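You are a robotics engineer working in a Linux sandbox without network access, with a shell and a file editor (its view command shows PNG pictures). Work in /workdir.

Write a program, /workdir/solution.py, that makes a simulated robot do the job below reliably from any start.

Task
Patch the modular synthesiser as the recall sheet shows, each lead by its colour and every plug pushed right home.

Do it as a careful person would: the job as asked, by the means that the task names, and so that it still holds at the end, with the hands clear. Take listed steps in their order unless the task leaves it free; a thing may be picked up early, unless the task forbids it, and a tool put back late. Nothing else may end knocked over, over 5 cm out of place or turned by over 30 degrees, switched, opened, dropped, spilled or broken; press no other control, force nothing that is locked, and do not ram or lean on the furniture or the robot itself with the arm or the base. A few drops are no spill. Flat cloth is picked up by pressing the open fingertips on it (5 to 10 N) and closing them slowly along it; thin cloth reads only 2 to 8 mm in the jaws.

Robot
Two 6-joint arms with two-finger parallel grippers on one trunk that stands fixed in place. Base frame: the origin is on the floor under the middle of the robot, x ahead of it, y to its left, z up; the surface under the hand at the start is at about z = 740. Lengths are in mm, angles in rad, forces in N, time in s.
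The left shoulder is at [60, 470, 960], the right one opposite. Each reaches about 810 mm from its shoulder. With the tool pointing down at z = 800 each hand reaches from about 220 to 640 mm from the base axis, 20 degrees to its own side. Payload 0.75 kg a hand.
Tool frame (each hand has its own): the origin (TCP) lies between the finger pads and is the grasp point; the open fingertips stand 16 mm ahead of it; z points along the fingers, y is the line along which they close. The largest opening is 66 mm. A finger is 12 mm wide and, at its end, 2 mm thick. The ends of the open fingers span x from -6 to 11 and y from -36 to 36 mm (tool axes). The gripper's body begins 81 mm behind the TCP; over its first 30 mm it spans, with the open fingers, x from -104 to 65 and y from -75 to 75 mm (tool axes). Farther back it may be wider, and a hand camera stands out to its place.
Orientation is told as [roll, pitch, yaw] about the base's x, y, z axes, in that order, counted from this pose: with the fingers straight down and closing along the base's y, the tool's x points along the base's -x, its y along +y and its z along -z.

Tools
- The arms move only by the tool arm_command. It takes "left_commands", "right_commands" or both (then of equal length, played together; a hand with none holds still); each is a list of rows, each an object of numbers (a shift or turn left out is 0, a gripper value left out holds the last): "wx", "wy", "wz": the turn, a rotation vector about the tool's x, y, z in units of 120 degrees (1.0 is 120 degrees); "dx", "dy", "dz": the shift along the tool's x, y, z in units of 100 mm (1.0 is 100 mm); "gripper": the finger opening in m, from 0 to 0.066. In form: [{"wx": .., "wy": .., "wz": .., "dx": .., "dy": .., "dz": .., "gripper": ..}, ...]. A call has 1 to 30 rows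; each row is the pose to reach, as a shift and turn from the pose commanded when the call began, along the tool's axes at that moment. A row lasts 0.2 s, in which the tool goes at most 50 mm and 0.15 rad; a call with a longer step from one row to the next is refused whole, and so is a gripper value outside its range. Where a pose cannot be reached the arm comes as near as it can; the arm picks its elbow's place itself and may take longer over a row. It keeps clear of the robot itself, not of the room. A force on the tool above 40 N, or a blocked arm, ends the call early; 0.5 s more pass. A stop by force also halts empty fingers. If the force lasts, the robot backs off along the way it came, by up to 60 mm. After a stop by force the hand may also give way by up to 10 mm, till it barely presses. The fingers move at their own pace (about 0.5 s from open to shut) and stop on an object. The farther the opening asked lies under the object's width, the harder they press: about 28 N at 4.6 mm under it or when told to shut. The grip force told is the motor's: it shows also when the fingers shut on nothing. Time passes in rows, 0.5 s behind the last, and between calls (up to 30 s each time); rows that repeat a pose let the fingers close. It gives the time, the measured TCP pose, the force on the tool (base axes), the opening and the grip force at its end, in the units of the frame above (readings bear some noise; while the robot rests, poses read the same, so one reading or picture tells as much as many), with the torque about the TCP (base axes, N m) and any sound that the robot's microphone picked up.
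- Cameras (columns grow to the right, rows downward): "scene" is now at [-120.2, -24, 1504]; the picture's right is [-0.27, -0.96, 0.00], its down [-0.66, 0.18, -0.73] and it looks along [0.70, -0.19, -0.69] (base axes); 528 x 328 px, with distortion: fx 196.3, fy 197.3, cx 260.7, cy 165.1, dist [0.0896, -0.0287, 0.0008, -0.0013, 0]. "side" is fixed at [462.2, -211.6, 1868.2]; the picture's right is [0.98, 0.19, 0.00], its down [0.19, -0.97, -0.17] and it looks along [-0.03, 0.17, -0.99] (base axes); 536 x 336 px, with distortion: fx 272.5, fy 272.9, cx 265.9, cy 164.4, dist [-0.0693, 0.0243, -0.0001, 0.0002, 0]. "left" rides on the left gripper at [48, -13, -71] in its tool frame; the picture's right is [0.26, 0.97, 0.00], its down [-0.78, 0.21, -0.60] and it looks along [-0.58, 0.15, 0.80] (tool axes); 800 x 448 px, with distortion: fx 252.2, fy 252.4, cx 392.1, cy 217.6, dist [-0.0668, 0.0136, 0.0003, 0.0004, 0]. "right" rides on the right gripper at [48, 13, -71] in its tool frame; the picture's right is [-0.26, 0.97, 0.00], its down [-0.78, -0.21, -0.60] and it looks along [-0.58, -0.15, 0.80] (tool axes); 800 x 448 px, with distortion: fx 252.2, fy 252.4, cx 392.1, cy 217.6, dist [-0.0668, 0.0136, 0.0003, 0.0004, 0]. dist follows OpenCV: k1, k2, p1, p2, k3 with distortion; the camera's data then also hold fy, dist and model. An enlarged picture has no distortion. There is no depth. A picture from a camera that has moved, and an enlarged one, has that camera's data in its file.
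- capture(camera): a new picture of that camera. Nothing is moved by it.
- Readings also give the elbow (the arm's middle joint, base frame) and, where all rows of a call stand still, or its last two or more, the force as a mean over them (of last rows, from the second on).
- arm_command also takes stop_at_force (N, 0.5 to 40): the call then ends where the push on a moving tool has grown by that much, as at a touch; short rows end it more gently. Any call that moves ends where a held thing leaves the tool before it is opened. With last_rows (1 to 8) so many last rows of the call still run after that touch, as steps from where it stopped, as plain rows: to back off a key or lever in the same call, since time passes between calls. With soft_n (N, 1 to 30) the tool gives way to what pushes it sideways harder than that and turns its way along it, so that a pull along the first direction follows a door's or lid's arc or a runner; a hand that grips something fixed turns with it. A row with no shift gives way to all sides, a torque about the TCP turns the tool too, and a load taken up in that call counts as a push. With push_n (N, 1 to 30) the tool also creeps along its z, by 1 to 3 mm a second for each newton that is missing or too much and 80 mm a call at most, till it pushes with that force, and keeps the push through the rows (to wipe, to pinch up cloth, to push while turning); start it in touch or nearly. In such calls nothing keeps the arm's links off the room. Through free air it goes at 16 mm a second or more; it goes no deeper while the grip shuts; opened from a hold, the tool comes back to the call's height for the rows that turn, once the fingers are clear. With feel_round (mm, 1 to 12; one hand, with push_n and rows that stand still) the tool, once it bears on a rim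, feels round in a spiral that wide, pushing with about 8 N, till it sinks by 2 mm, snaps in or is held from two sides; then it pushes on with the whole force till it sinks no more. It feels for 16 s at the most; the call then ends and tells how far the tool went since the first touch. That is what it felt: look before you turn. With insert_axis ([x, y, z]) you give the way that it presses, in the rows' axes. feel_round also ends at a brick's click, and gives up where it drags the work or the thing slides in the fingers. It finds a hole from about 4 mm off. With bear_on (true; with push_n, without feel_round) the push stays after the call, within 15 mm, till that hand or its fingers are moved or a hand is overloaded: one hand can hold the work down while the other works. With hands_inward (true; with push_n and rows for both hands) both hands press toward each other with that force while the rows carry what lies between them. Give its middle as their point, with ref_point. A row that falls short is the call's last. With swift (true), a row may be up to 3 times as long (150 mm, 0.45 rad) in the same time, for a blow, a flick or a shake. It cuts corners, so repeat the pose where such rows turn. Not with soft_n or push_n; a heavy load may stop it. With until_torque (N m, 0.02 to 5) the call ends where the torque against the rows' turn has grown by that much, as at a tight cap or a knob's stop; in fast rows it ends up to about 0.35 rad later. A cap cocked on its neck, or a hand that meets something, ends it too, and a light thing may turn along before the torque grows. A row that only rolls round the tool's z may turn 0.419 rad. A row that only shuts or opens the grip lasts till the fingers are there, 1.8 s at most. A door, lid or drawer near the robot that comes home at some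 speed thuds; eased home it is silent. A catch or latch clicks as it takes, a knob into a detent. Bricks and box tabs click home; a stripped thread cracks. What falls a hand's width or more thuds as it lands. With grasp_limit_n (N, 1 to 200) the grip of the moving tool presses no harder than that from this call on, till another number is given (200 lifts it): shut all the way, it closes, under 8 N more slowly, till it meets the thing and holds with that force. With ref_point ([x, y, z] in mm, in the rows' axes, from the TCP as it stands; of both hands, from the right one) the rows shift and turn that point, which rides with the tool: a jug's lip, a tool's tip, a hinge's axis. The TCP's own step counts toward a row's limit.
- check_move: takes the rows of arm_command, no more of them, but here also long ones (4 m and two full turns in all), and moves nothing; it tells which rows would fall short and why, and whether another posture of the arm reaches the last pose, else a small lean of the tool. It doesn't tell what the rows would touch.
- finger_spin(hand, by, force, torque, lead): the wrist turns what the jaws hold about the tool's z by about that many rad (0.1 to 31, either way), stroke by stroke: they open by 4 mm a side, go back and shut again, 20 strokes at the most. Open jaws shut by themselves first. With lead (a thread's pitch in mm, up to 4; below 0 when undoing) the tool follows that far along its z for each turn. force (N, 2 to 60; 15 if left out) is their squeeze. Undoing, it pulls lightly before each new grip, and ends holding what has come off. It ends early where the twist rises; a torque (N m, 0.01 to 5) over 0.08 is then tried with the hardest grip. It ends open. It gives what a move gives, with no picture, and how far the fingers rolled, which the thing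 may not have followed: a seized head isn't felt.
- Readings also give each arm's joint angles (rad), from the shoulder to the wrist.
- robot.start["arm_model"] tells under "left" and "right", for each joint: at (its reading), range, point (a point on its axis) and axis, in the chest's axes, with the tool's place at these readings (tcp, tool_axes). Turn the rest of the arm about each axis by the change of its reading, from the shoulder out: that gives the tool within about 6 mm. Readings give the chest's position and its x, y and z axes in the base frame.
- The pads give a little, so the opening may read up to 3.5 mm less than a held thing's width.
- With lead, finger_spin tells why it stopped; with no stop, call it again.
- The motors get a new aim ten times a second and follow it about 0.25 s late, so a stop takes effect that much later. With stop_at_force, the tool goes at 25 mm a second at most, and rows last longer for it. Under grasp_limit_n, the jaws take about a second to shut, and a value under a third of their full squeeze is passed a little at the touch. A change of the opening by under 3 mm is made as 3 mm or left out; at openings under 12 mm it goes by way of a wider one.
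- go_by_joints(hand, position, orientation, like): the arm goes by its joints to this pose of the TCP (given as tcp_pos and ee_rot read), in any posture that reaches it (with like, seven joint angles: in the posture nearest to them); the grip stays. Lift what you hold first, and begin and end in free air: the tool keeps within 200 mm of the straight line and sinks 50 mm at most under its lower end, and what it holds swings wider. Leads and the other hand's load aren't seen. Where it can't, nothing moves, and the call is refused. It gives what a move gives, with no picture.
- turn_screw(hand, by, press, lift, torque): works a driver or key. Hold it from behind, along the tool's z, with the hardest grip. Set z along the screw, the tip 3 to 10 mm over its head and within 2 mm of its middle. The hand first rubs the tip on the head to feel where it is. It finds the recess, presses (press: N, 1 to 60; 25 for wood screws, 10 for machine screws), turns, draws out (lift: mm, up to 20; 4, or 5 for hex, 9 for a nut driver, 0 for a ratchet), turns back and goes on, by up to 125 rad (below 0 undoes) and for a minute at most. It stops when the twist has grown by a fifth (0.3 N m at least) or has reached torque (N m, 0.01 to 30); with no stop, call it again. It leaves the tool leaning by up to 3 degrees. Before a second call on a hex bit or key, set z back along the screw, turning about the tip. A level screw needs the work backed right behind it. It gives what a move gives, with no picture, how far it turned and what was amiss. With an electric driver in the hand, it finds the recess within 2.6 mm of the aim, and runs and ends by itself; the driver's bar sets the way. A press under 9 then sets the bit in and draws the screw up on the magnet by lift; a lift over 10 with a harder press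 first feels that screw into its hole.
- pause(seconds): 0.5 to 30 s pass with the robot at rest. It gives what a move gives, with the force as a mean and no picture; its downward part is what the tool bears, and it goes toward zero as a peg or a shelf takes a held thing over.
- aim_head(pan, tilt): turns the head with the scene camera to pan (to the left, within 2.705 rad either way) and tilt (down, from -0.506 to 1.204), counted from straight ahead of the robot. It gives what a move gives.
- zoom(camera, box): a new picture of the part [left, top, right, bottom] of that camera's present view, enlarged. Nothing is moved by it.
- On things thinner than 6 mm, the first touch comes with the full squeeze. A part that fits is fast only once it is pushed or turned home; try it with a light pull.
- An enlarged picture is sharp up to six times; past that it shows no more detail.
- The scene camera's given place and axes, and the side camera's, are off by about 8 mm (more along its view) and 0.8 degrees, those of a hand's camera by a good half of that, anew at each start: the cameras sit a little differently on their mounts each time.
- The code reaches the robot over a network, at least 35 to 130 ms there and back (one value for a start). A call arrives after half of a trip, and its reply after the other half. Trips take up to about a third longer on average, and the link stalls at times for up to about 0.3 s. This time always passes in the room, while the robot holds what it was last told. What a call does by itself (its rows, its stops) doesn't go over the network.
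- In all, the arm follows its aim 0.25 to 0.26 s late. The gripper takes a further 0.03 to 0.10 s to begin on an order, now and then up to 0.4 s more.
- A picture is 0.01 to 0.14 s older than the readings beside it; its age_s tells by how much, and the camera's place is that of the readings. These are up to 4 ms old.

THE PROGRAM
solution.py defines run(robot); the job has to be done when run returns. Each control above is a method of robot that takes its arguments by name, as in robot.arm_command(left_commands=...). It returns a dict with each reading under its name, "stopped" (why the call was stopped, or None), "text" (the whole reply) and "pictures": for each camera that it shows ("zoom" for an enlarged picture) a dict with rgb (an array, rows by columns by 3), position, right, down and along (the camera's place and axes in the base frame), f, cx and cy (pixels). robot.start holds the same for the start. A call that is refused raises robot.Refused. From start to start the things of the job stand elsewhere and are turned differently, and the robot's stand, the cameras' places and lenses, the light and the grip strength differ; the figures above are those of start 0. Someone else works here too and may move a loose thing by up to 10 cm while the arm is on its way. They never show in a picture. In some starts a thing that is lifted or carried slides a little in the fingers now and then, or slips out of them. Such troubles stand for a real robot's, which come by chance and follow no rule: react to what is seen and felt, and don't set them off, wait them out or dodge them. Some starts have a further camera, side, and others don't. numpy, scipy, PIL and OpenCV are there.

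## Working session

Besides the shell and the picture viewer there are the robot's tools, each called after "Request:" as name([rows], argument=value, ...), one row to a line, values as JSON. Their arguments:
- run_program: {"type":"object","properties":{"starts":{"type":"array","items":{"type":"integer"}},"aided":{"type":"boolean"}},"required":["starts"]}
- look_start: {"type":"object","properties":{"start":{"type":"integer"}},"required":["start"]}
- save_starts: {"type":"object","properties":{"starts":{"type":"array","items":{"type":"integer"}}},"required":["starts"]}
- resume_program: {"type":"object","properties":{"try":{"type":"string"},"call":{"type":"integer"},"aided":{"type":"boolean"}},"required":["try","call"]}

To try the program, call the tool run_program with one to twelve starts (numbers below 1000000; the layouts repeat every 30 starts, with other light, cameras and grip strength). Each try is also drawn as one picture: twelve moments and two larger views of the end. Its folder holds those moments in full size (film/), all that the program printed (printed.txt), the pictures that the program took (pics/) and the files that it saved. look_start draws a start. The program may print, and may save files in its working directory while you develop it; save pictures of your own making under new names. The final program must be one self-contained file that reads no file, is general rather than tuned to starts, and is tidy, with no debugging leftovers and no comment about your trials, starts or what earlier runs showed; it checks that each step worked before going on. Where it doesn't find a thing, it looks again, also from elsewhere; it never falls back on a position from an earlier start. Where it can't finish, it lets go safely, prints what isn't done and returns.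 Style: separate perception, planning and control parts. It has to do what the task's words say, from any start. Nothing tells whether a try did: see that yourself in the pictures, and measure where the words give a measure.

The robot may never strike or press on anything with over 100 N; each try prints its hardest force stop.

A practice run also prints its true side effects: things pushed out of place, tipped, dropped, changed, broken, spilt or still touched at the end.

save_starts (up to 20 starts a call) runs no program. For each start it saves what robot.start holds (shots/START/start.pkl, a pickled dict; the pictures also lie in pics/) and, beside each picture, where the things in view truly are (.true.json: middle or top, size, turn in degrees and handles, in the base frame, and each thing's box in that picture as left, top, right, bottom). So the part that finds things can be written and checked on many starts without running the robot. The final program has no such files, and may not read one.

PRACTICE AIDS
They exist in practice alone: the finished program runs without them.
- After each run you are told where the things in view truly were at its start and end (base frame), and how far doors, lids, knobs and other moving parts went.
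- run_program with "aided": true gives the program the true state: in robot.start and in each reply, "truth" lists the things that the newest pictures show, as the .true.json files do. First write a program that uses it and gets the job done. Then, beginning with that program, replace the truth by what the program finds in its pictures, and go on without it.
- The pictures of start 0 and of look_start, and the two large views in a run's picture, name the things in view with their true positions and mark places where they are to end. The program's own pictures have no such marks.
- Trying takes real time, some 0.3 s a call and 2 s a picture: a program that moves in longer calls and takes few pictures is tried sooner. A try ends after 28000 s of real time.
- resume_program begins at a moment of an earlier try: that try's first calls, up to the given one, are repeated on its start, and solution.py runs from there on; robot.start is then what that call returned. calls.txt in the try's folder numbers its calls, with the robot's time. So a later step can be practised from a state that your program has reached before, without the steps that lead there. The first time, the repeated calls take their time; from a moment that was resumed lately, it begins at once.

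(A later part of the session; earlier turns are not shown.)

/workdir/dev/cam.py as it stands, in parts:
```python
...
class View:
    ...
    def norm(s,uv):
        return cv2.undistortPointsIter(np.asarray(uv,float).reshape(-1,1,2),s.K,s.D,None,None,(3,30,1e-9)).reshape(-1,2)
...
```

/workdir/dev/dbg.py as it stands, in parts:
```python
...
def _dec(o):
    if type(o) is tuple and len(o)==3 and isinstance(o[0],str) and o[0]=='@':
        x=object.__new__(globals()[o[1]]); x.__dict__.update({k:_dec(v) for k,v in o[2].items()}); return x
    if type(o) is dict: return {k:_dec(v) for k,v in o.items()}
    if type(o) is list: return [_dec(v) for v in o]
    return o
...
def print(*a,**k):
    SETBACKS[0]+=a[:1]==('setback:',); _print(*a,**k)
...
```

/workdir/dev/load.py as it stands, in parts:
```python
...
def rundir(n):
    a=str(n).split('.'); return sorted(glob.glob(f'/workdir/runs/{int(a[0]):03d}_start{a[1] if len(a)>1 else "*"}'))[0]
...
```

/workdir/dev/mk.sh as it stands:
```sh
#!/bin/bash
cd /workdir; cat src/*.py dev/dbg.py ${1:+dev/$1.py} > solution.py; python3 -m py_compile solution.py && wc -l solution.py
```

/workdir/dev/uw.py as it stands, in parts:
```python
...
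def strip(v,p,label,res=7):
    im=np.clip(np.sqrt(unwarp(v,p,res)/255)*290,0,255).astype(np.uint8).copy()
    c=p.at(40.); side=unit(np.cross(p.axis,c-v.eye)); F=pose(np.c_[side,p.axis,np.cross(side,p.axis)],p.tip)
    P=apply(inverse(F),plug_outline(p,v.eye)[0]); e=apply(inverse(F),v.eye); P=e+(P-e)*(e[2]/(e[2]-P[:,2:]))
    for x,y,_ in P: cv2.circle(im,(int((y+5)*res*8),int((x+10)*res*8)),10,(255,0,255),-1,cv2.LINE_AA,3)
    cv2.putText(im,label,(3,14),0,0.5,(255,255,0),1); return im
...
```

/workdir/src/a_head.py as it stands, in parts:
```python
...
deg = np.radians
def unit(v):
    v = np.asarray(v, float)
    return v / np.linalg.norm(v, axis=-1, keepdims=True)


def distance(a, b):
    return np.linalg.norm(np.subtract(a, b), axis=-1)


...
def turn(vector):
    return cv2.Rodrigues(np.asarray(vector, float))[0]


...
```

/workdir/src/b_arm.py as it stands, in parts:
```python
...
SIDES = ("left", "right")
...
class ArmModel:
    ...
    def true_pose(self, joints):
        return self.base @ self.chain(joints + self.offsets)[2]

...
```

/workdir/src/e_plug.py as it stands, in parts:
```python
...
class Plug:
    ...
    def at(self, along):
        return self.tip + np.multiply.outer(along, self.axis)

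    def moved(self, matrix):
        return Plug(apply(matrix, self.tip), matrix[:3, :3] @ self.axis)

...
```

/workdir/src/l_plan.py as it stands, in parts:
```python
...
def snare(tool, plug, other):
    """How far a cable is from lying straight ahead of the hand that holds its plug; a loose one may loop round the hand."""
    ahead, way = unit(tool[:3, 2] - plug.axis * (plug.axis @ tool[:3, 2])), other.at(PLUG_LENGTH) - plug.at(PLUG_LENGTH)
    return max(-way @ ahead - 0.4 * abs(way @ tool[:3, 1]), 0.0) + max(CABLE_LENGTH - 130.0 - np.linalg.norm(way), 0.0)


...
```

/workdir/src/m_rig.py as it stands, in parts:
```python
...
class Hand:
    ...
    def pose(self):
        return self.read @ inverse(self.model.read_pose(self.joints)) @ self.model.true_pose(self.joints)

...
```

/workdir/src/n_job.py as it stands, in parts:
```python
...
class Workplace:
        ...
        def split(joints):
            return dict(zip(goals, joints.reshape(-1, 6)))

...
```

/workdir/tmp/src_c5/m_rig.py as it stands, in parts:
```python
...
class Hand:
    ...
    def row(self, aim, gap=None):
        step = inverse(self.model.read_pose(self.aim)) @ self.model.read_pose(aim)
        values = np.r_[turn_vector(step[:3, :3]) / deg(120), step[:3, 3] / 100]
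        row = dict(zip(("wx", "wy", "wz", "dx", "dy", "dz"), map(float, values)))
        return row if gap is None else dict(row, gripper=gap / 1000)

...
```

```bash
cd /workdir && cat dev/sb.sh; ls runs | grep 049; sed -n 540,720p runs/049_start56/printed.txt | cut -c1-220
```

```text
#!/bin/bash
# setbacks with context: run.start [lines before] [max setbacks]
for a in $1; do echo "== $a"; grep -v '^\s*$' runs/$(printf %03d ${a%.*})_start${a#*.}/printed.txt | sed 's/^ *//' | grep -v "^chose at 0" | grep -m${3:-20} -B${2:-3} "^setback\|STOPPED\|HEARD\|FAILED\|^END" | cut -c1-130 | tr '\n' '|' | sed 's/|--|/\n/g'; echo; done
049_start47
049_start48
049_start49
049_start50
049_start51
049_start52
049_start53
049_start54
049_start55
049_start56
049_start57
049_start59
    chose at 0.79
    handover [ 377.7  -55.  1392.7] [ 0.8 -0.3 -0.5]
    grip#212 right 0.3 0.76
    holds at 52.0 slant -90.4 [ 0.2 10.6] 12.0
    fit#213 0.78 [0.6 5.  0.2] 6.2
    fit#214 0.79 [-0.2 -0.  -0.3] 4.0
    fit#215 0.86 [ 0.  -0.2 -0.2] 1.1
    grip#216 left 1.5 0.72
    holds at 16.1 slant -113.8 [-0.6  4.1] 4.8
    grip#217 left 0.3 0.79
    holds at 16.2 slant -114.4 [-0.5  4.2] 4.8
  plan purple [('right', 11), ('right', 12)]
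  >hang purple left t=1087 c=649
    chose at 0.35
  grip#218 left 0.3 0.72
  holds at 16.2 slant -114.6 [-0.2  4.2] 4.8
  >take purple right 11 t=1090 c=651
    chose at 0.19
    chose at 0.49
    fit#219 0.89 [ 12.4  -0.2 -14.6] 2.9
    fit#220 0.88 [ 12.6  -0.2 -14.8] 2.8
    fit#221 0.81 [ 10.2  -0.5 -13.5] 6.6
    swing 1.8
    hangs [ 286.8   66.9 1025.8] [-0.1 -0.   1. ] [ 11.7  -0.3 -14.3]
    chose at 0.21
    fit#222 0.98 [-1.5  0.1  0.5] 1.6
    fit#223 0.95 [5.2 0.4 3.8] 0.7
    receded 5.2
    fit#224 0.94 [ 2.8 -0.4  0.6] 1.0
    grip#225 right 1.5 0.84
    holds at 54.4 slant 54.3 [0.2 1.5] 12.6
  plan purple [('right', 11), ('right', 12)]
  >insert purple right 11 t=1106 c=665
    chose at 0.20
    azimuth -28 [ 1.2  0.5  2.1 -1.1  1.1  2.6]
    chose at 0.92
    grip#226 right 0.3 0.78
    holds at 54.5 slant 54.3 [0.2 1.3] 12.5
    grip#227 left 0.3 0.88
    holds at 16.2 slant -114.7 [-0.8  4.3] 4.8
    jack 0.66 [-1.9  0.5  1.5]
    grip#230 right 0.3 0.72
    holds at 54.3 slant 54.3 [0.2 1.8] 12.5
    probe [0.6 1.3 1.3] [1.  1.2 0.6]
    probe [-0.   0.2 -3.7] [-1.1  1.3  2. ]
    push 8 12.3 [-1.4  0.2  5.5] False
    push 14 10.4 [-4.1 -1.3 13.4] False
    push 19 9.1 [-3.5 -2.  18.4] False
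    push 24 -4.1 [-2.1 -1.9 20. ] True
  plan purple [('right', 12)]
  >hand_over purple left t=1140 c=685
    STOPPED stopped in row 7 (right hand): the force on the tool passed its limit at 40 N (the reading
setback: a free move was cut short (stopped in row 7 (right hand): the force on the tool passed its limit at 40 N (the readings are from after the stop); the commanded pose is now the measured one)
  >recover purple t=1142 c=690
    grip#233 left 0.3 0.26
    grip#233 left 4.0 0.43
    grip#233 left 10.0 0.71
    holds at 12.7 slant -146.3 [0.3 3.8] 4.9
    HEARD heard: pop
  plan purple [('right', 12)]
  >hand_over purple left t=1148 c=694
    chose at 0.74
    handover [ 246.5  -57.  1013.3] [-0.8 -0.2 -0.6]
    grip#234 left 0.3 0.09
    grip#234 left 4.0 0.19
    grip#234 left 10.0 0.27
setback: the purple plug does not show in the left hand
  >recover purple t=1153 c=700
    grip#237 left 0.3 0.11
    grip#237 left 4.0 0.20
setback: the purple plug does not show in the left hand
  plan purple [('right', 12)]
  >unplug purple right 11 t=1162 c=706
    chose at 0.21
    standing purple 0.36 [ 0.6 -0.  24.1] [-0.3 -0.9]
    panel check 0.40 [-76.4 -19.3] 14.1
setback: the synthesiser has been shifted
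  >recover purple t=1174 c=718
  plan purple [('right', 12)]
  >unplug purple left 11 t=1180 c=721
    chose at 0.68
    panel check 0.31 [0. 0.] 0.2
    standing purple 0.00 [ 0.9 -0.1  1.4] [-0.2  0. ]
    panel check 0.39 [0. 0.] 0.0
    empty? 0.42 [ 0.5 -1.8 -0.4]
setback: the purple plug does not show in FILTER OUT
  >recover purple t=1194 c=734
  plan purple [('right', 12)]
  >unplug purple left 11 t=1201 c=737
    chose at 1.68
    panel check 0.31 [0. 0.] 0.2
    standing purple 0.00 [-1.  -0.1  1.9] [0.6 0.1]
    panel check 0.38 [0. 0.] 0.2
    empty? 0.47 [ 0.3 -0.3  0.4]
setback: the purple plug does not show in FILTER OUT
  >recover purple t=1214 c=750
  plan purple [('right', 12)]
  >unplug purple left 11 t=1221 c=753
    chose at 2.68
    panel check 0.34 [0. 0.] 0.2
    standing purple 0.00 [-0.  -0.2  3.3] [-0.5 -0. ]
    panel check 0.38 [0. 0.] 0.2
    empty? 0.42 [0.1 0.8 0.4]
setback: the purple plug does not show in FILTER OUT
  >recover purple t=1235 c=766
  plan purple [('right', 12)]
  >unplug purple right 11 t=1242 c=769
    chose at 1.03
    panel check 0.28 [-0.4 -0.9] 0.0
    standing purple 0.22 [-0.2 -0.1 -1. ] [-1.  -0.1]
    empty? 0.45 [-0.6 -0.9  1. ]
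setback: the purple plug does not show in FILTER OUT
  >recover purple t=1256 c=782
  plan purple [('right', 12)]
  >unplug purple left 11 t=1263 c=784
    chose at 3.68
    panel check 0.31 [0. 0.] 0.2
    standing purple 0.32 [-1.3  0.1 23.3] [-2.9 -0.3]
    panel check 0.37 [0. 0.] 0.0
    empty? 0.40 [-0.6  3.5  2. ]
setback: the purple plug does not show in FILTER OUT
  >recover purple t=1278 c=797
  plan purple [('right', 12)]
  >unplug purple right 11 t=1285 c=800
    chose at 2.03
    panel check 0.28 [-0.7 -1.9] 0.0
    standing purple 0.17 [-0.6 -0.1 14.1] [-0.4  0.1]
    panel check 0.27 [-0.4 -0.9] 0.2
    empty? 0.54 [-0.4 -0.5  1. ]
setback: the purple plug does not show in FILTER OUT
  >recover purple t=1302 c=814
    STOPPED stopped in row 20 (right hand): the force on the tool passed its limit at 79 N (the readin
setback: a free move was cut short (stopped in row 20 (right hand): the force on the tool passed its limit at 79 N (the readings are from after the stop); the commanded pose is now the measured one)
    STOPPED stopped in row 5 (right hand): the force on the tool passed its limit at 86 N (the reading
setback: a free move was cut short (stopped in row 5 (right hand): the force on the tool passed its limit at 86 N (the readings are from after the stop); the commanded pose is now the measured one)
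    STOPPED stopped in row 4 (right hand): the force on the tool passed its limit at 84 N (the reading
setback: a free move was cut short (stopped in row 4 (right hand): the force on the tool passed its limit at 84 N (the readings are from after the stop); the commanded pose is now the measured one)
  STOPPED stopped in row 4 (right hand): the force on the tool passed its limit at 71 N (the reading
setback: a free move was cut short (stopped in row 4 (right hand): the force on the tool passed its limit at 71 N (the readings are from after the stop); the commanded pose is now the measured one)
  STOPPED stopped in row 4 (right hand): the force on the tool passed its limit at 68 N (the reading
setback: a free move was cut short (stopped in row 4 (right hand): the force on the tool passed its limit at 68 N (the readings are from after the stop); the commanded pose is now the measured one)
  STOPPED stopped in row 3 (right hand): the force on the tool passed its limit at 60 N (the reading
setback: a free move was cut short (stopped in row 3 (right hand): the force on the tool passed its limit at 60 N (the readings are from after the stop); the commanded pose is now the measured one)
setback: the right hand can't reach [ 389. -487. 1276.]
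FAILED 1330.2 RuntimeError('too many setbacks') ['run:2495', 'job:2492', 'work:2392']
                                                                                                                                                                                                                            
seated 10 t 1330.2 real 2559
```

```bash
cd /workdir && cat dev/load.py dev/snap.py dev/sh.py; python3 - <<'E'
import pickle
L=pickle.load(open('runs/049_start56/log.pkl','rb'))
for i,l in enumerate(L):
    if l['t']>1080: print(i,l['tag'],l.get('what',l.get('up')),round(l['t']),l.get('side',l.get('cam')),end=' | ')
E
```

```text
note=lambda *a:None
import glob, pickle, sys, time, json
for _f in sorted(glob.glob('/workdir/src/*.py')): exec(compile(open(_f).read(),_f,'exec'))
np.set_printoptions(precision=2,suppress=True,linewidth=200)
def start(i): return pickle.load(open(f'/workdir/shots/{i}/start.pkl','rb'))
def rundir(n):
    a=str(n).split('.'); return sorted(glob.glob(f'/workdir/runs/{int(a[0]):03d}_start{a[1] if len(a)>1 else "*"}'))[0]
def pic(f):
    d=json.load(open(f[:-4]+'.json')); d['rgb']=cv2.imread(f)[...,::-1]; return View(d)
def pics(n,pat='*'): return sorted(glob.glob(rundir(n)+f'/pics/{pat}.png'),key=lambda f:int(f.split('/')[-1].split('_')[0]))
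def save(name,im): cv2.imwrite('/workdir/tmp/'+name,np.clip(im,0,255).astype(np.uint8)[...,::-1] if im.ndim==3 else np.clip(im,0,255).astype(np.uint8))
def logged(n):
    L=pickle.load(open(rundir(n)+'/log.pkl','rb')); fs=pics(n); J=[json.load(open(f[:-4]+'.json')) for f in fs]; k=0
    for l in L:
        for j in range(k,len(J)):
            if distance(J[j]['position'],l['view']['told'][:3,3])<0.2 and abs(J[j]['f']-l['view']['focal'][0])<0.2: l['file']=fs[j]; k=j+1; break
    return L
def asview(l):
    v=View.__new__(View); v.__dict__.update(l['view']); v.rgb=np.ascontiguousarray(cv2.imread(l['file'])[...,::-1].astype(np.float32)/l['tint'],np.float32); return v
def drawplug(v,plug,im=None,col=(0,255,0)):
    im=np.clip(v.rgb*1.3,0,255).astype(np.uint8).copy() if im is None else im
    for u in v.project(plug_outline(plug,v.eye)[0]):
        if np.all(np.abs(u)<5000): cv2.circle(im,(int(round(u[0]*8)),int(round(u[1]*8))),10,col,-1,cv2.LINE_AA,3)
    return im
def unwarp(v,plug,res=8):
    c=plug.at(40.); side=unit(np.cross(plug.axis,c-v.eye)); F=pose(np.c_[side,plug.axis,np.cross(side,plug.axis)],plug.tip)
    return v.flatten(v.rgb,F,np.arange(-10,10,1/res),np.arange(-5,85,1/res))
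# snapshots: run.start nth-snapshot-list
exec(open("/workdir/dev/load.py").read())
sys.path.insert(0,'/workdir'); from dev.mont import mont
ims=[]
for a in sys.argv[3:]:
    r,ts=a.split(':'); L=[l for l in logged(r) if l['tag']=='snap']
    for t in ts.split(','):
        cam='side' if t.endswith('s') else 'scene'; t=float(t.rstrip('s')); l=min([l for l in L if l['cam']==cam] or L,key=lambda l:abs(l['t']-t))
        im=cv2.imread(l['file']); im=(np.sqrt(im/255.)*265).clip(0,255).astype(np.uint8) if im.mean()<70 else im
        cv2.putText(im,f"{r} {l['what']} {l['t']:.0f}",(5,20),0,0.6,(0,255,255),2); ims.append(im)
mont(ims,'/workdir/tmp/m.png',int(sys.argv[1]),int(sys.argv[2]))
import sys; exec(open('/workdir/dev/load.py').read())
sys.path.insert(0,'/workdir'); from dev.mont import mont
ims=[]
for a in sys.argv[3:]:
    r,ns=a.split(':'); L=logged(r)
    for n in ns.split(','):
        l=L[int(n)]; v=asview(l); im=np.clip(np.sqrt(v.rgb/255)*270,0,255).astype(np.uint8).copy()
        if 'plug' in l: drawplug(v,Plug(*l['plug']),im,(255,0,255))
        cv2.putText(im,f"{r}#{n} {l['tag']} {l.get('share',0):.2f}",(5,28),0,0.9,(255,255,0),2); ims.append(im[...,::-1].copy())
mont(ims,'/workdir/tmp/m.png',int(sys.argv[1]),int(sys.argv[2]))
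217 check_grip hand_over 1082 left | 218 check_grip advance 1090 left | 219 see_still take 1095 right | 220 see_still take 1095 right | 221 see_still take 1095 right | 222 see close_in 1099 right | 223 see close_in 1102 right | 224 see close_in 1105 right | 225 check_grip shut_on 1106 right | 226 check_grip insert 1111 right | 227 check_grip insert 1111 left | 228 check_panel insert 1111 right | 229 see_jack insert 1114 right | 230 check_grip insert 1114 right | 231 snap setback 1142 side | 232 snap setback 1142 scene | 233 check_grip recover 1142 left | 234 check_grip hand_over 1153 left | 235 snap setback 1153 side | 236 snap setback 1153 scene | 237 check_grip recover 1153 left | 238 check_panel grasp_seated 1166 right | 239 see_standing grasp_seated 1169 right | 240 check_panel grasp_seated 1169 right | 241 snap setback 1174 side | 242 snap setback 1174 scene | 243 check_panel grasp_seated 1186 left | 244 see_standing grasp_seated 1188 left | 245 check_panel grasp_seated 1188 left | 246 looks_empty grasp_seated 1188 left | 247 snap setback 1194 side | 248 snap setback 1194 scene | 249 check_panel grasp_seated 1206 left | 250 see_standing grasp_seated 1209 left | 251 check_panel grasp_seated 1209 left | 252 looks_empty grasp_seated 1209 left | 253 snap setback 1214 side | 254 snap setback 1214 scene | 255 check_panel grasp_seated 1227 left | 256 see_standing grasp_seated 1229 left | 257 check_panel grasp_seated 1229 left | 258 looks_empty grasp_seated 1229 left | 259 snap setback 1235 side | 260 snap setback 1235 scene | 261 check_panel grasp_seated 1248 right | 262 see_standing grasp_seated 1250 right | 263 check_panel grasp_seated 1250 right | 264 looks_empty grasp_seated 1250 right | 265 snap setback 1256 side | 266 snap setback 1256 scene | 267 check_panel grasp_seated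 1270 left | 268 see_standing grasp_seated 1272 left | 269 check_panel grasp_seated 1272 left | 270 looks_empty grasp_seated 1272 left | 271 snap setback 1278 side | 272 snap setback 1278 scene | 273 check_panel grasp_seated 1294 right | 274 see_standing grasp_seated 1297 right | 275 check_panel grasp_seated 1297 right | 276 looks_empty grasp_seated 1297 right | 277 snap setback 1302 side | 278 snap setback 1302 scene | 279 snap purple 1330 side | 280 snap purple 1330 scene | 281 snap end 1330 side | 282 snap end 1330 scene | 
```

```bash
cd /workdir && python3 dev/snap.py 3 520 49.56:1142s,1142,1153s,1153,1302s,1302,1330s,1330 && python3 - <<'E'
import pickle, numpy as np
C=pickle.load(open('/workdir/runs/049_start56/calls.pkl','rb'))
for n,name,k,text,b in C:
    if 683<=n<=692 or 812<=n<=826:
        print(n,name,{a:(len(v) if isinstance(v,list) else v) for a,v in k.items()}); print('   ',text[:620].replace('\n',' | '))
E
```

```text
683 arm_command {'right_commands': 1}
    t: 1135.5 | left_tcp_pos: [345.7, -91.2, 1131.1] | left_ee_rot: [0.03, -1.028, -1.422] | left_contact_force: [0.3, 1.3, 0.7] | left_mean force: [-0.53, 0.54, 0.04] | left_moment: [-0.04, 0.03, 0.01] | left_finger_gap: 4.8 | left_grip_force: 33.3 | left_joint angles: [0.997, 0.389, 0.0, 1.117, 0.524, 0.712, -0.641] | left_elbow: [152.0, 328.1, 1215.1] | right_tcp_pos: [330.5, -221.7, 825.1] | right_ee_rot: [0.03, -0.981, -0.513] | right_contact_force: [0.0, -0.8, 1.2] | right_mean force: [0.39, -0.07, 0.99] | right_moment: [-0.01, 0.02, 0.0] | right_finger_gap: 23.9 | right_grip_force: 0.2 | right_joint angles: [1.21, 0.497, 0.0, 2.115, -1.157, 1.
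684 arm_command {'right_commands': 6}
    t: 1137.3 | left_tcp_pos: [342.9, -92.5, 1130.9] | left_ee_rot: [0.024, -1.028, -1.422] | left_contact_force: [-1.7, -1.0, -0.5] | left_moment: [-0.09, 0.08, 0.05] | left_finger_gap: 4.8 | left_grip_force: 32.6 | left_joint angles: [1.0, 0.389, 0.0, 1.117, 0.525, 0.714, -0.641] | left_elbow: [151.0, 328.0, 1214.8] | right_tcp_pos: [299.4, -210.4, 851.1] | right_ee_rot: [0.014, -0.974, -0.523] | right_contact_force: [4.0, -0.2, -2.4] | right_moment: [0.01, 0.22, -0.06] | right_finger_gap: 23.9 | right_grip_force: 0.1 | right_joint angles: [1.299, 0.429, 0.0, 2.094, -1.031, 1.215, 2.506] | right_elbow: [108.0, -297.9, 1208.0] | right joints allow a
685 arm_command {'right_commands': 8}
    t: 1139.5 | left_tcp_pos: [328.0, -99.7, 1130.8] | left_ee_rot: [0.005, -1.03, -1.431] | left_contact_force: [-3.9, -0.3, -1.2] | left_moment: [-0.18, 0.24, 0.01] | left_finger_gap: 5.0 | left_grip_force: 32.9 | left_joint angles: [1.025, 0.389, 0.0, 1.117, 0.536, 0.716, -0.641] | left_elbow: [148.1, 325.0, 1215.0] | right_tcp_pos: [300.0, -212.5, 936.6] | right_ee_rot: [-0.033, -0.969, -0.48] | right_contact_force: [11.9, 0.8, -19.2] | right_moment: [-0.28, 0.27, -0.27] | right_finger_gap: 23.9 | right_grip_force: 0.0 | right_joint angles: [1.292, 0.213, 0.0, 2.047, -0.958, 1.361, 2.246] | right_elbow: [93.1, -352.9, 1241.1] | right joints allow
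686 arm_command {'right_commands': 20}
    t: 1141.8 | left_tcp_pos: [294.8, -112.8, 1126.2] | left_ee_rot: [-0.037, -1.016, -1.457] | left_contact_force: [-1.5, 0.0, -0.4] | left_moment: [0.02, 0.11, -0.06] | left_finger_gap: 4.9 | left_grip_force: 33.1 | left_joint angles: [1.077, 0.393, 0.0, 1.121, 0.548, 0.731, -0.637] | left_elbow: [141.0, 320.0, 1214.0] | right_tcp_pos: [246.8, -264.5, 927.1] | right_ee_rot: [-0.604, -0.717, 0.18] | right_contact_force: [1.6, -1.1, -0.7] | right_moment: [0.0, 0.21, -0.19] | right_finger_gap: 23.9 | right_grip_force: 0.3 | right_joint angles: [1.372, 0.079, 0.0, 2.236, -0.81, 1.391, 1.815] | right_elbow: [76.2, -389.0, 1254.0] | right joints allow a 
691 zoom {'camera': 'left', 'box': 4}
    1.52 times; it has an f, cx and cy of its own
692 arm_command {'right_commands': 1}
    t: 1143.2 | left_tcp_pos: [295.2, -112.6, 1126.2] | left_ee_rot: [-0.035, -1.016, -1.455] | left_contact_force: [-1.3, 0.4, -0.3] | left_mean force: [-0.77, -0.69, -0.61] | left_moment: [0.03, 0.12, -0.06] | left_finger_gap: 4.9 | left_grip_force: 33.5 | left_joint angles: [1.077, 0.393, 0.0, 1.121, 0.548, 0.731, -0.637] | left_elbow: [141.0, 320.0, 1214.0] | right_tcp_pos: [247.3, -262.5, 927.3] | right_ee_rot: [-0.602, -0.719, 0.178] | right_contact_force: [0.8, 0.2, -1.2] | right_mean force: [1.91, -0.14, -0.62] | right_moment: [-0.07, 0.15, -0.16] | right_finger_gap: 24.2 | right_grip_force: 0.3 | right_joint angles: [1.37, 0.084, 0.0, 2.229,
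815 arm_command {'right_commands': 1}
    t: 1303.3 | left_tcp_pos: [317.8, 439.2, 1059.5] | left_ee_rot: [0.051, -0.169, -0.084] | left_contact_force: [0.6, 0.2, 0.8] | left_mean force: [0.76, -0.05, 0.41] | left_moment: [-0.02, 0.01, -0.01] | left_finger_gap: 23.9 | left_grip_force: 0.1 | left_joint angles: [0.169, -0.438, 0.0, 2.012, -0.066, 1.405, 0.096] | left_elbow: [-11.9, 482.1, 1256.9] | right_tcp_pos: [236.2, -148.9, 982.8] | right_ee_rot: [0.056, -0.897, -1.578] | right_contact_force: [0.5, -0.1, -1.5] | right_mean force: [0.38, 0.01, -2.28] | right_moment: [0.03, -0.01, -0.01] | right_finger_gap: 24.1 | right_grip_force: 0.0 | right_joint angles: [1.236, 0.578, 0.0, 1.234, -0
816 arm_command {'right_commands': 27}
    t: 1309.5 | left_tcp_pos: [317.6, 439.3, 1059.5] | left_ee_rot: [0.051, -0.169, -0.082] | left_contact_force: [0.0, 0.2, -0.5] | left_moment: [0.01, 0.06, -0.02] | left_finger_gap: 23.9 | left_grip_force: 0.1 | left_joint angles: [0.169, -0.438, 0.0, 2.012, -0.066, 1.405, 0.096] | left_elbow: [-11.9, 482.1, 1256.9] | right_tcp_pos: [404.7, -530.4, 1086.6] | right_ee_rot: [-0.012, -0.174, -1.018] | right_contact_force: [3.9, -1.3, -15.8] | right_moment: [0.09, 1.28, 0.0] | right_finger_gap: 24.1 | right_grip_force: 0.2 | right_joint angles: [-0.089, -0.096, 0.0, 1.602, -0.147, 1.539, 0.925] | right_elbow: [90.8, -473.0, 1264.1] | right joints allo
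817 arm_command {'right_commands': 1}
    t: 1310.3 | left_tcp_pos: [317.7, 439.3, 1059.5] | left_ee_rot: [0.051, -0.169, -0.082] | left_contact_force: [-0.2, -0.6, 0.2] | left_mean force: [0.0, 0.43, 0.01] | left_moment: [0.01, 0.05, -0.04] | left_finger_gap: 23.9 | left_grip_force: 0.1 | left_joint angles: [0.169, -0.438, 0.0, 2.012, -0.066, 1.405, 0.096] | left_elbow: [-11.9, 482.1, 1256.9] | right_tcp_pos: [405.2, -530.9, 1088.6] | right_ee_rot: [-0.009, -0.18, -1.035] | right_contact_force: [3.7, -1.3, -12.8] | right_mean force: [3.28, -1.24, -12.71] | right_moment: [0.17, 1.13, -0.02] | right_finger_gap: 24.1 | right_grip_force: 0.0 | right_joint angles: [-0.089, -0.096, 0.0, 1.597
818 arm_command {'right_commands': 6}
    t: 1312.2 | left_tcp_pos: [317.7, 439.3, 1059.5] | left_ee_rot: [0.051, -0.169, -0.082] | left_contact_force: [0.0, 0.0, 1.3] | left_moment: [0.03, 0.02, -0.06] | left_finger_gap: 23.9 | left_grip_force: 0.1 | left_joint angles: [0.169, -0.438, 0.0, 2.012, -0.066, 1.405, 0.098] | left_elbow: [-11.9, 482.1, 1256.9] | right_tcp_pos: [401.1, -523.5, 1145.3] | right_ee_rot: [-0.021, -0.183, -1.04] | right_contact_force: [1.1, -2.0, -12.4] | right_moment: [0.23, 1.02, -0.02] | right_finger_gap: 24.1 | right_grip_force: 0.1 | right_joint angles: [-0.061, -0.073, 0.0, 1.381, -0.166, 1.747, 0.944] | right_elbow: [97.1, -471.9, 1264.0] | right joints allo
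819 arm_command {'right_commands': 12}
    t: 1314.9 | left_tcp_pos: [317.7, 439.2, 1059.5] | left_ee_rot: [0.051, -0.169, -0.082] | left_contact_force: [-0.8, 1.5, 0.7] | left_moment: [0.03, 0.01, -0.04] | left_finger_gap: 23.9 | left_grip_force: 0.0 | left_joint angles: [0.171, -0.438, 0.0, 2.012, -0.066, 1.405, 0.098] | left_elbow: [-11.9, 482.1, 1256.9] | right_tcp_pos: [395.0, -507.8, 1134.7] | right_ee_rot: [-0.026, -0.174, -0.909] | right_contact_force: [2.7, 0.1, -26.2] | right_moment: [-0.09, 1.39, 0.01] | right_finger_gap: 24.1 | right_grip_force: 0.0 | right_joint angles: [-0.024, -0.112, 0.0, 1.459, -0.152, 1.703, 0.86] | right_elbow: [86.2, -470.8, 1265.1] | right joints allo
820 arm_command {'right_commands': 6}
    t: 1316.7 | left_tcp_pos: [317.8, 439.2, 1059.5] | left_ee_rot: [0.051, -0.169, -0.082] | left_contact_force: [-0.8, 0.4, 0.4] | left_moment: [-0.01, 0.02, -0.02] | left_finger_gap: 23.9 | left_grip_force: 0.1 | left_joint angles: [0.171, -0.438, 0.0, 2.012, -0.066, 1.405, 0.098] | left_elbow: [-11.9, 482.1, 1256.9] | right_tcp_pos: [398.4, -510.6, 1193.7] | right_ee_rot: [-0.03, -0.173, -0.951] | right_contact_force: [-4.5, -12.4, -23.8] | right_moment: [2.13, -0.02, -0.25] | right_finger_gap: 24.1 | right_grip_force: 0.0 | right_joint angles: [-0.028, -0.024, 0.0, 1.15, -0.166, 1.93, 0.86] | right_elbow: [111.9, -471.1, 1261.0] | right joints a
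821 arm_command {'right_commands': 12}
    t: 1320.9 | left_tcp_pos: [317.8, 439.2, 1059.5] | left_ee_rot: [0.051, -0.169, -0.082] | left_contact_force: [0.3, 0.0, 0.8] | left_moment: [0.03, 0.05, -0.06] | left_finger_gap: 23.9 | left_grip_force: 0.0 | left_joint angles: [0.171, -0.438, 0.0, 2.012, -0.066, 1.405, 0.098] | left_elbow: [-11.9, 482.1, 1256.9] | right_tcp_pos: [396.8, -506.1, 1186.0] | right_ee_rot: [-0.033, -0.173, -0.894] | right_contact_force: [12.3, -2.2, -33.7] | right_moment: [0.02, 2.26, -0.13] | right_finger_gap: 24.1 | right_grip_force: 0.1 | right_joint angles: [-0.016, -0.045, 0.0, 1.204, -0.161, 1.894, 0.82] | right_elbow: [106.0, -471.0, 1261.8] | right joints al
822 arm_command {'left_commands': 11, 'right_commands': 11}
    t: 1325.2 | left_tcp_pos: [317.9, 438.6, 1058.7] | left_ee_rot: [0.049, -0.169, -0.08] | left_contact_force: [0.9, -0.7, 0.6] | left_moment: [0.02, 0.02, 0.05] | left_finger_gap: 23.9 | left_grip_force: 0.0 | left_joint angles: [0.171, -0.436, 0.0, 2.012, -0.065, 1.403, 0.099] | left_elbow: [-11.9, 482.1, 1256.9] | right_tcp_pos: [392.9, -496.5, 1177.3] | right_ee_rot: [-0.035, -0.164, -0.826] | right_contact_force: [15.0, -6.0, -43.9] | right_moment: [0.69, 3.4, -0.25] | right_finger_gap: 24.1 | right_grip_force: 0.1 | right_joint angles: [0.007, -0.073, 0.0, 1.265, -0.152, 1.862, 0.785] | right_elbow: [96.9, -470.2, 1263.9] | left joints allow 
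823 arm_command {'right_commands': 11}
    t: 1326.4 | left_tcp_pos: [317.9, 438.6, 1058.7] | left_ee_rot: [0.049, -0.169, -0.08] | left_contact_force: [0.5, -0.6, 0.7] | left_moment: [0.02, 0.06, 0.03] | left_finger_gap: 23.9 | left_grip_force: 0.0 | left_joint angles: [0.171, -0.436, 0.0, 2.012, -0.065, 1.403, 0.099] | left_elbow: [-11.9, 482.1, 1256.9] | right_tcp_pos: [389.0, -490.1, 1166.2] | right_ee_rot: [-0.026, -0.162, -0.798] | right_contact_force: [0.1, -16.7, -31.7] | right_moment: [2.92, 0.82, -0.23] | right_finger_gap: 24.1 | right_grip_force: 0.1 | right_joint angles: [0.021, -0.106, 0.0, 1.344, -0.14, 1.812, 0.78] | right_elbow: [87.1, -468.9, 1264.9] | right joints allow 
824 arm_command {'right_commands': 1}
    t: 1327.2 | left_tcp_pos: [317.9, 438.6, 1058.7] | left_ee_rot: [0.049, -0.169, -0.08] | left_contact_force: [0.7, -0.4, 1.0] | left_mean force: [0.7, -0.84, 0.34] | left_moment: [0.04, 0.02, 0.03] | left_finger_gap: 23.9 | left_grip_force: 0.0 | left_joint angles: [0.171, -0.436, 0.0, 2.012, -0.065, 1.403, 0.099] | left_elbow: [-11.9, 482.1, 1256.9] | right_tcp_pos: [389.0, -490.2, 1166.5] | right_ee_rot: [-0.026, -0.162, -0.798] | right_contact_force: [0.5, -15.9, -32.3] | right_mean force: [0.58, -16.64, -32.16] | right_moment: [2.91, 0.89, -0.23] | right_finger_gap: 24.1 | right_grip_force: 0.1 | right_joint angles: [0.021, -0.106, 0.0, 1.342
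825 arm_command {'right_commands': 6}
    t: 1329.0 | left_tcp_pos: [317.9, 438.7, 1058.6] | left_ee_rot: [0.049, -0.169, -0.08] | left_contact_force: [0.9, -0.1, 0.7] | left_moment: [0.02, 0.0, 0.03] | left_finger_gap: 23.9 | left_grip_force: 0.0 | left_joint angles: [0.169, -0.436, 0.0, 2.012, -0.065, 1.403, 0.099] | left_elbow: [-11.9, 482.1, 1256.9] | right_tcp_pos: [384.7, -484.7, 1224.9] | right_ee_rot: [-0.026, -0.164, -0.815] | right_contact_force: [-1.5, -18.0, -32.7] | right_moment: [2.97, 0.66, -0.31] | right_finger_gap: 24.1 | right_grip_force: 0.0 | right_joint angles: [0.04, -0.021, 0.0, 1.026, -0.159, 2.044, 0.778] | right_elbow: [113.1, -467.8, 1261.1] | right joints allo
826 arm_command {'right_commands': 10}
    t: 1330.2 | left_tcp_pos: [317.8, 438.7, 1058.6] | left_ee_rot: [0.049, -0.169, -0.08] | left_contact_force: [1.9, 0.0, 1.7] | left_moment: [0.06, 0.02, 0.04] | left_finger_gap: 23.9 | left_grip_force: 0.2 | left_joint angles: [0.169, -0.436, 0.0, 2.012, -0.065, 1.403, 0.099] | left_elbow: [-11.9, 482.1, 1256.9] | right_tcp_pos: [386.5, -483.1, 1216.1] | right_ee_rot: [-0.028, -0.162, -0.805] | right_contact_force: [1.5, -15.8, -33.2] | right_moment: [2.59, 1.06, -0.21] | right_finger_gap: 24.1 | right_grip_force: 0.1 | right_joint angles: [0.045, -0.033, 0.0, 1.075, -0.154, 2.009, 0.778] | right_elbow: [110.0, -468.1, 1262.1] | right joints allo
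```

View /workdir/tmp/m.png

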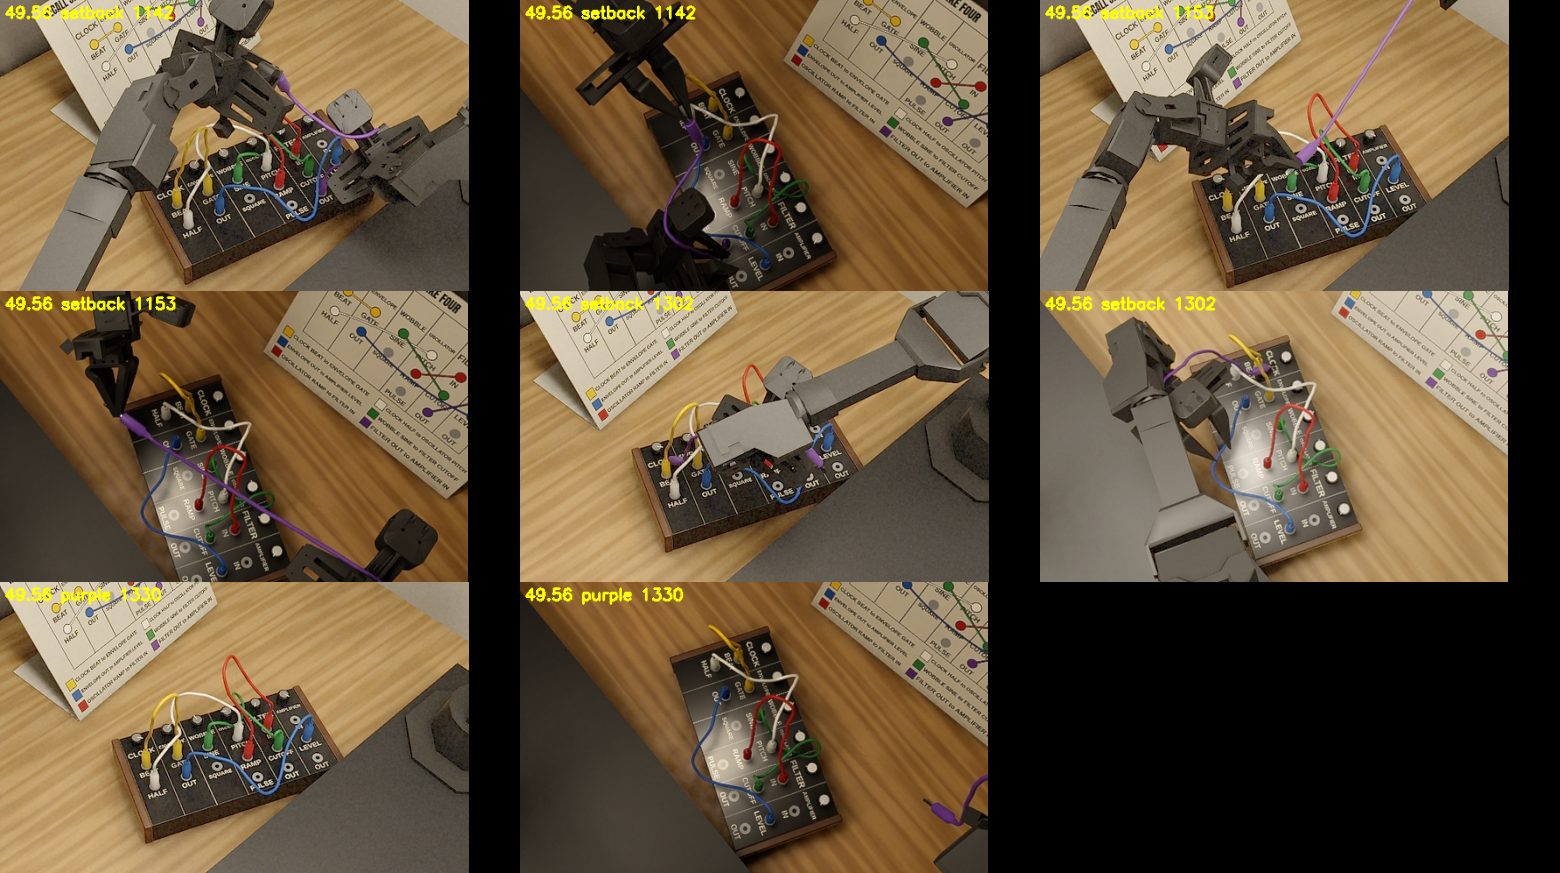

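```bash
cd /workdir && python3 dev/snap.py 2 780 49.56:1142s,1142 && cp tmp/m.png tmp/m1.png && python3 dev/sh.py 3 520 49.56:226,227,228,229,230,233 && python3 -c "
import cv2,numpy as np
a=cv2.imread('tmp/m1.png');b=cv2.imread('tmp/m.png');w=min(a.shape[1],b.shape[1]);cv2.imwrite('tmp/m.png',np.vstack([a[:,:w],b[:,:w]]))"
```

```text
(no output)
```

View /workdir/tmp/m.png

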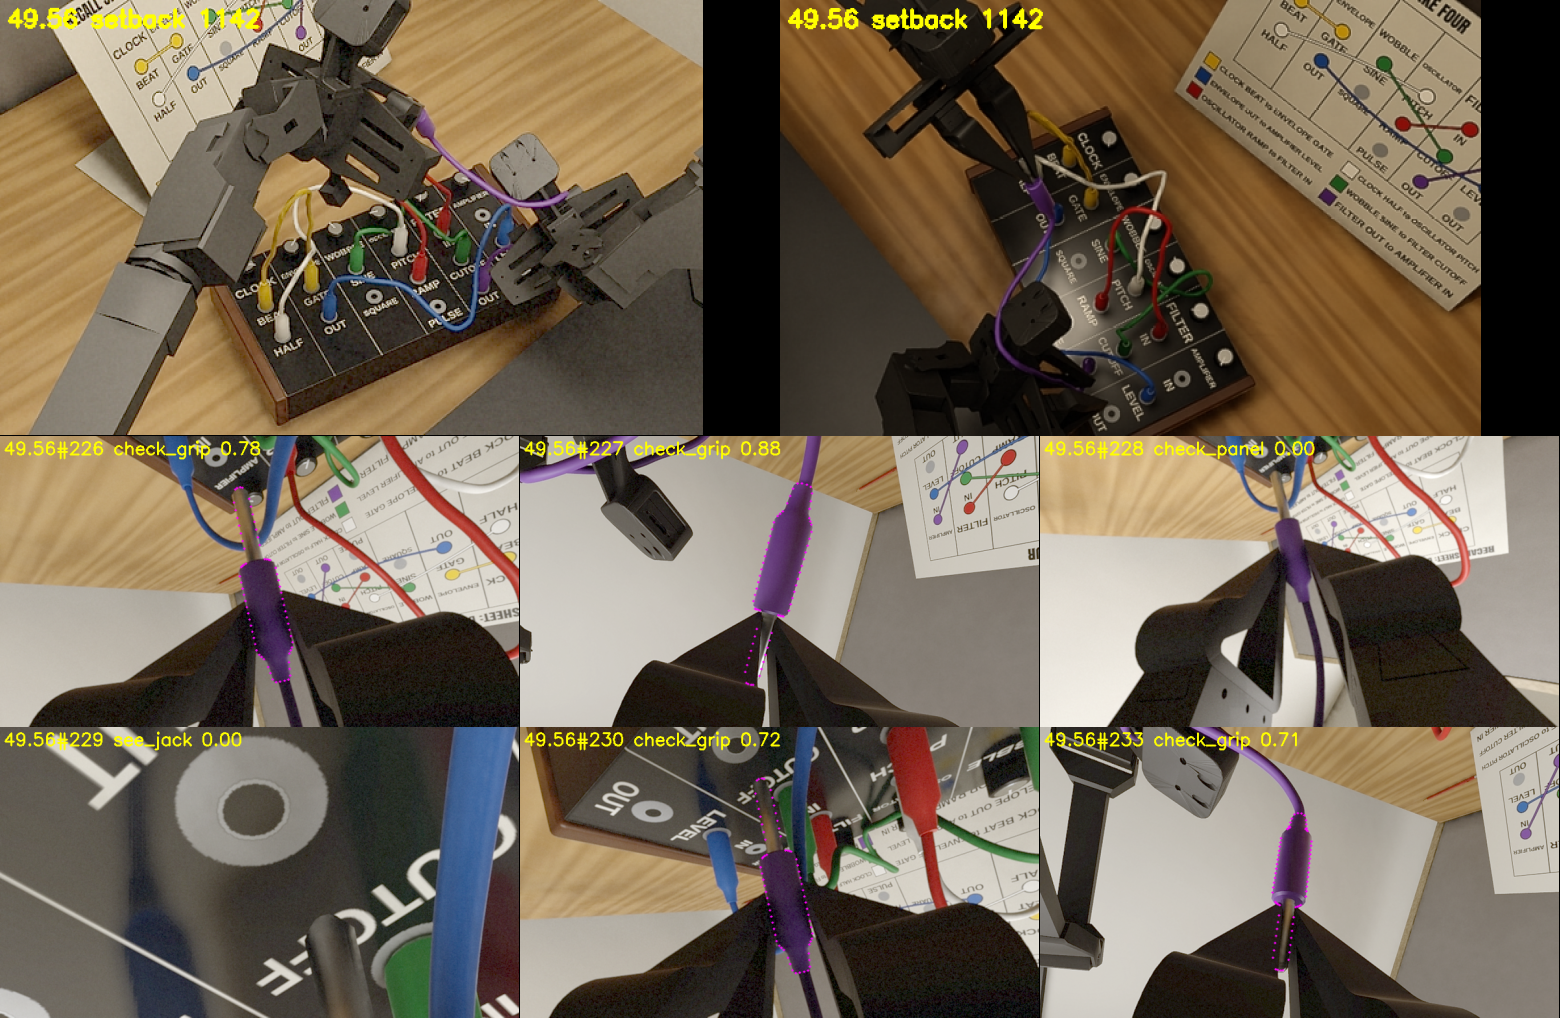

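```bash
cd /workdir && cat dev/res.py; cat > dev/state.py <<'E'
exec(open("/workdir/dev/load.py").read())
import zlib
exec(open('/workdir/dev/dbg.py').read().split('import base64, zlib')[1].split('def keep')[0])
def states(r): return pickle.load(open(rundir(r)+'/states.pkl','rb'))
def state(r,call):
    S=states(r); k=max((k for k in S if k[0]<=call),key=lambda k:k[0]); e,picker,_,tag,t=pickle.loads(zlib.decompress(S[k])); w=_dec(e)
    w.hands=list(w.rig.hands.values()); w.picker=w.rig.hands.get(picker); return w
def calls(r): return pickle.load(open(rundir(r)+'/calls.pkl','rb'))
def rowpose(row): return pose(turn(np.array([row['wx'],row['wy'],row['wz']])*deg(120)),np.array([row['dx'],row['dy'],row['dz']])*100)
def reading(text,key):
    for l in text.split('\n'):
        if l.startswith(key+':'): return np.array(eval(l.split(':',1)[1]))
E
cat > tmp/a.py <<'E'
exec(open("/workdir/dev/state.py").read())
w=state('49.56',665); C=calls('49.56'); L,R=w.hands
for n,name,k,text,b in C:
    if 665<n<=672 and name=='arm_command':
        print(n,{a:(len(v) if isinstance(v,list) else v) for a,v in k.items()})
        m=len(next(v for v in k.values() if isinstance(v,list)))
        for i in range(0,m,2):
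            T={}
            for h in w.hands:
                a=b[h.side][0]; t=h.model.true_pose(a)
                T[h.side]=t@rowpose(k[h.side+'_commands'][i]) if h.side+'_commands' in k else t
            pr,pl=R.held.moved(T['right']),L.held.moved(T['left'])
            ah=unit(T['right'][:3,2]-pr.axis*(pr.axis@T['right'][:3,2])); F=np.c_[ah,np.cross(pr.axis,ah),pr.axis]
            print(i,pr.at(74).round(),pr.axis,'az',round(np.degrees(np.arctan2(ah[1],ah[0]))),'other',((pl.at(74)-pr.at(74))@F).round(),pl.axis@F,round(distance(pl.at(74),pr.at(74))),'snare',round(snare(T['right'],pr,pl)))
E
python3 tmp/a.py
```

```text
# usage: res.py run.start [call [exNN]] : lists the kept states, or builds a solution.py that goes on from one
import sys,pickle,base64,glob,os
a=sys.argv[1].split('.'); d=sorted(glob.glob(f'/workdir/runs/{int(a[0]):03d}_start{a[1] if len(a)>1 else "*"}'))[0]; S=pickle.load(open(d+'/states.pkl','rb'))
if len(sys.argv)<3: print(' '.join(f'{c}{t[0]}' for c,t in S)); sys.exit()
k=[k for k in S if k[0]==int(sys.argv[2])][-1]; os.system('/workdir/dev/mk.sh '+(sys.argv[3] if len(sys.argv)>3 else ''))
open('/workdir/solution.py','a').write('\nRESUME=%r\n'%base64.b64encode(S[k]).decode()); print(os.path.basename(d),k,len(S[k]))
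666 {'right_commands': 17, 'left_commands': 17}
0 [ 282.   61. 1067.] [-0.04 -0.06  1.  ] az 10 other [  6.  34. 347.] [ 0.09 -0.41 -0.91] 349 snare 0
2 [ 302.   28. 1062.] [-0.03 -0.06  1.  ] az 5 other [ -1.  36. 319.] [ 0.11 -0.36 -0.93] 321 snare 0
4 [ 319.  -15. 1043.] [-0.02 -0.05  1.  ] az -2 other [ -6.  40. 295.] [ 0.13 -0.28 -0.95] 298 snare 0
6 [ 334.  -65. 1017.] [-0.01 -0.03  1.  ] az -9 other [-19.  56. 288.] [ 0.13 -0.2  -0.97] 294 snare 0
8 [ 343. -116.  994.] [-0.  0.  1.] az -15 other [-32.  75. 279.] [ 0.1  -0.14 -0.98] 291 snare 1
10 [ 345. -155.  988.] [-0.01 -0.    1.  ] az -20 other [-31.  89. 236.] [ 0.08 -0.08 -0.99] 254 snare 0
12 [ 344. -190.  986.] [-0.02 -0.01  1.  ] az -24 other [-30. 105. 181.] [ 0.06 -0.02 -1.  ] 212 snare 3
14 [ 342. -220.  985.] [-0.03 -0.02  1.  ] az -27 other [-33. 120. 134.] [ 0.02  0.03 -1.  ] 183 snare 32
16 [ 341. -225.  984.] [-0.03 -0.02  1.  ] az -28 other [-34. 124. 124.] [ 0.02  0.04 -1.  ] 179 snare 36
670 {'right_commands': 7}
0 [ 336. -224.  971.] [-0.01 -0.02  1.  ] az -28 other [-43. 132. 122.] [ 0.02  0.03 -1.  ] 185 snare 30
2 [ 336. -222.  934.] [-0.   -0.01  1.  ] az -28 other [-41. 130. 160.] [ 0.02  0.04 -1.  ] 210 snare 5
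4 [ 334. -223.  897.] [ 0.   -0.01  1.  ] az -28 other [-41. 131. 198.] [ 0.02  0.05 -1.  ] 241 snare 0
6 [ 334. -224.  890.] [ 0.   -0.01  1.  ] az -28 other [-41. 132. 205.] [ 0.03  0.05 -1.  ] 247 snare 0
```

```bash
cd /workdir && cat > dev/forces.py <<'E'
# free moves that end under load: forces.py run-prefix [least]
exec(open("/workdir/dev/state.py").read())
least=float(sys.argv[2]) if len(sys.argv)>2 else 9
allf=[]
for d in sorted(glob.glob(f'/workdir/runs/{sys.argv[1]}_start*')):
    try: C=pickle.load(open(d+'/calls.pkl','rb'))
    except Exception: continue
    marks=[(int(l.split('c=')[1]),l.split()[0][1:]) for l in open(d+'/printed.txt') if ' c=' in l and l.strip().startswith('>')]
    out=[]
    for n,name,k,text,b in C:
        if name!='arm_command' or 'push_n' in k: continue
        for s in SIDES:
            if s+'_commands' in k and len(k[s+'_commands'])>2:
                f=reading(text,s+'_contact_force'); p=reading(text,s+'_tcp_pos'); g=float(reading(text,s+'_finger_gap'))
                if p[2]>900:
                    allf.append(np.linalg.norm(f))
                    if allf[-1]>least: out.append(f"{n}{[m for c,m in marks if c<n][-1][:6]}:{s[0]}{allf[-1]:.0f}g{g:.0f}")
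    print(d[-11:],' '.join(out))
print(np.percentile(allf,[50,90,99,99.5]))
E
python3 dev/forces.py '04[5-9]' 9; dev/sb.sh 49.47 2 30
```

```text
045_start72 
046_start72 
047_start72 
048_start72 
049_start47 
049_start48 
049_start49 
049_start50 505lift:l9g5
049_start51 
049_start52 
049_start53 
049_start54 
049_start55 
049_start56 685insert:r23g24 693recove:r19g25 816recove:r16g24 818recove:r13g24 819recove:r26g24 820recove:r27g24 821recove:r36g24 822recove:r47g24 823recove:r36g24 825recove:r37g24 826recove:r37g24
049_start57 
049_start59 
[2.75 4.91 6.68 7.31]
== 49.47
push 14 10.0 [-2.7  5.  11.5] False|push 19 -1.1 [-0.7  2.2 14.6] True|STOPPED stopped in row 19 (left hand): the arm was blocked; the commanded pose is now the measured|setback: a free move was cut short (stopped in row 19 (left hand): the arm was blocked; the commanded pose is now the measured one
grip#101 right 0.3 0.90|holds at 12.3 slant -89.4 [0.1 9.4] 4.8|STOPPED 307 left  (row 11: the arm can't take that pose from this posture; short by 16.0 mm and 0.087 rad)
jack 0.00 [0. 0. 0.]|>draw_out white left 6 t=560 c=331|setback: OSCILLATOR PITCH does not show where it should
jack 0.00 [0. 0. 0.]|>draw_out white left 6 t=572 c=347|setback: OSCILLATOR PITCH does not show where it should
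jack 0.00 [0. 0. 0.]|>draw_out white left 6 t=584 c=363|setback: OSCILLATOR PITCH does not show where it should
panel check 0.29 [-7.  47.5] 14.7|>draw_out white left 6 t=598 c=378|setback: the synthesiser has been shifted
fit#160 0.92 [ 9.5  6.5 -1.4] 9.2|fit#161 0.40 [-0.   5.1  3.1] 23.5|setback: the red plug is not where the right hand looked for it
>hang red left t=712 c=452|grip#165 left 0.3 0.27|setback: the red plug does not show in the left hand|>recover red t=716 c=458|grip#168 left 0.3 0.29|setback: the red plug does not show in the left hand
holds at 50.0 slant 51.1 [0.  5.6] 12.2|panel check 0.46 [-16.7 110.7] 0.2|setback: the synthesiser has been shifted
pull 1 -19.250979208317972 [ 3.1  6.2 -6.2]|pull 2 -7.877875569307889 [-1.5 -4.5 -2.6]|setback: the red plug did not go home in FILTER IN
panel check 0.37 [-5.7 -2.7] 1.8|>draw_out red right 9 t=937 c=599|setback: the synthesiser has been shifted
jack 0.00 [0. 0. 0.]|>draw_out purple left 12 t=1085 c=699|setback: AMPLIFIER IN does not show where it should
panel check 0.25 [0. 0.] 0.2|>draw_out purple left 12 t=1100 c=717|setback: AMPLIFIER IN does not show where it should
jack 0.00 [0. 0. 0.]|>draw_out purple left 12 t=1113 c=735|setback: AMPLIFIER IN does not show where it should
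jack 0.00 [0. 0. 0.]|>draw_out purple left 12 t=1142 c=754|setback: AMPLIFIER IN does not show where it should
grip#281 right 0.3 0.95|holds at 14.3 slant -89.4 [0.  9.4] 4.8|FAILED 1144.7 RuntimeError('too many setbacks') ['run:2495', 'job:2492', 'work:2393', 'patch_lead:2341']|
```

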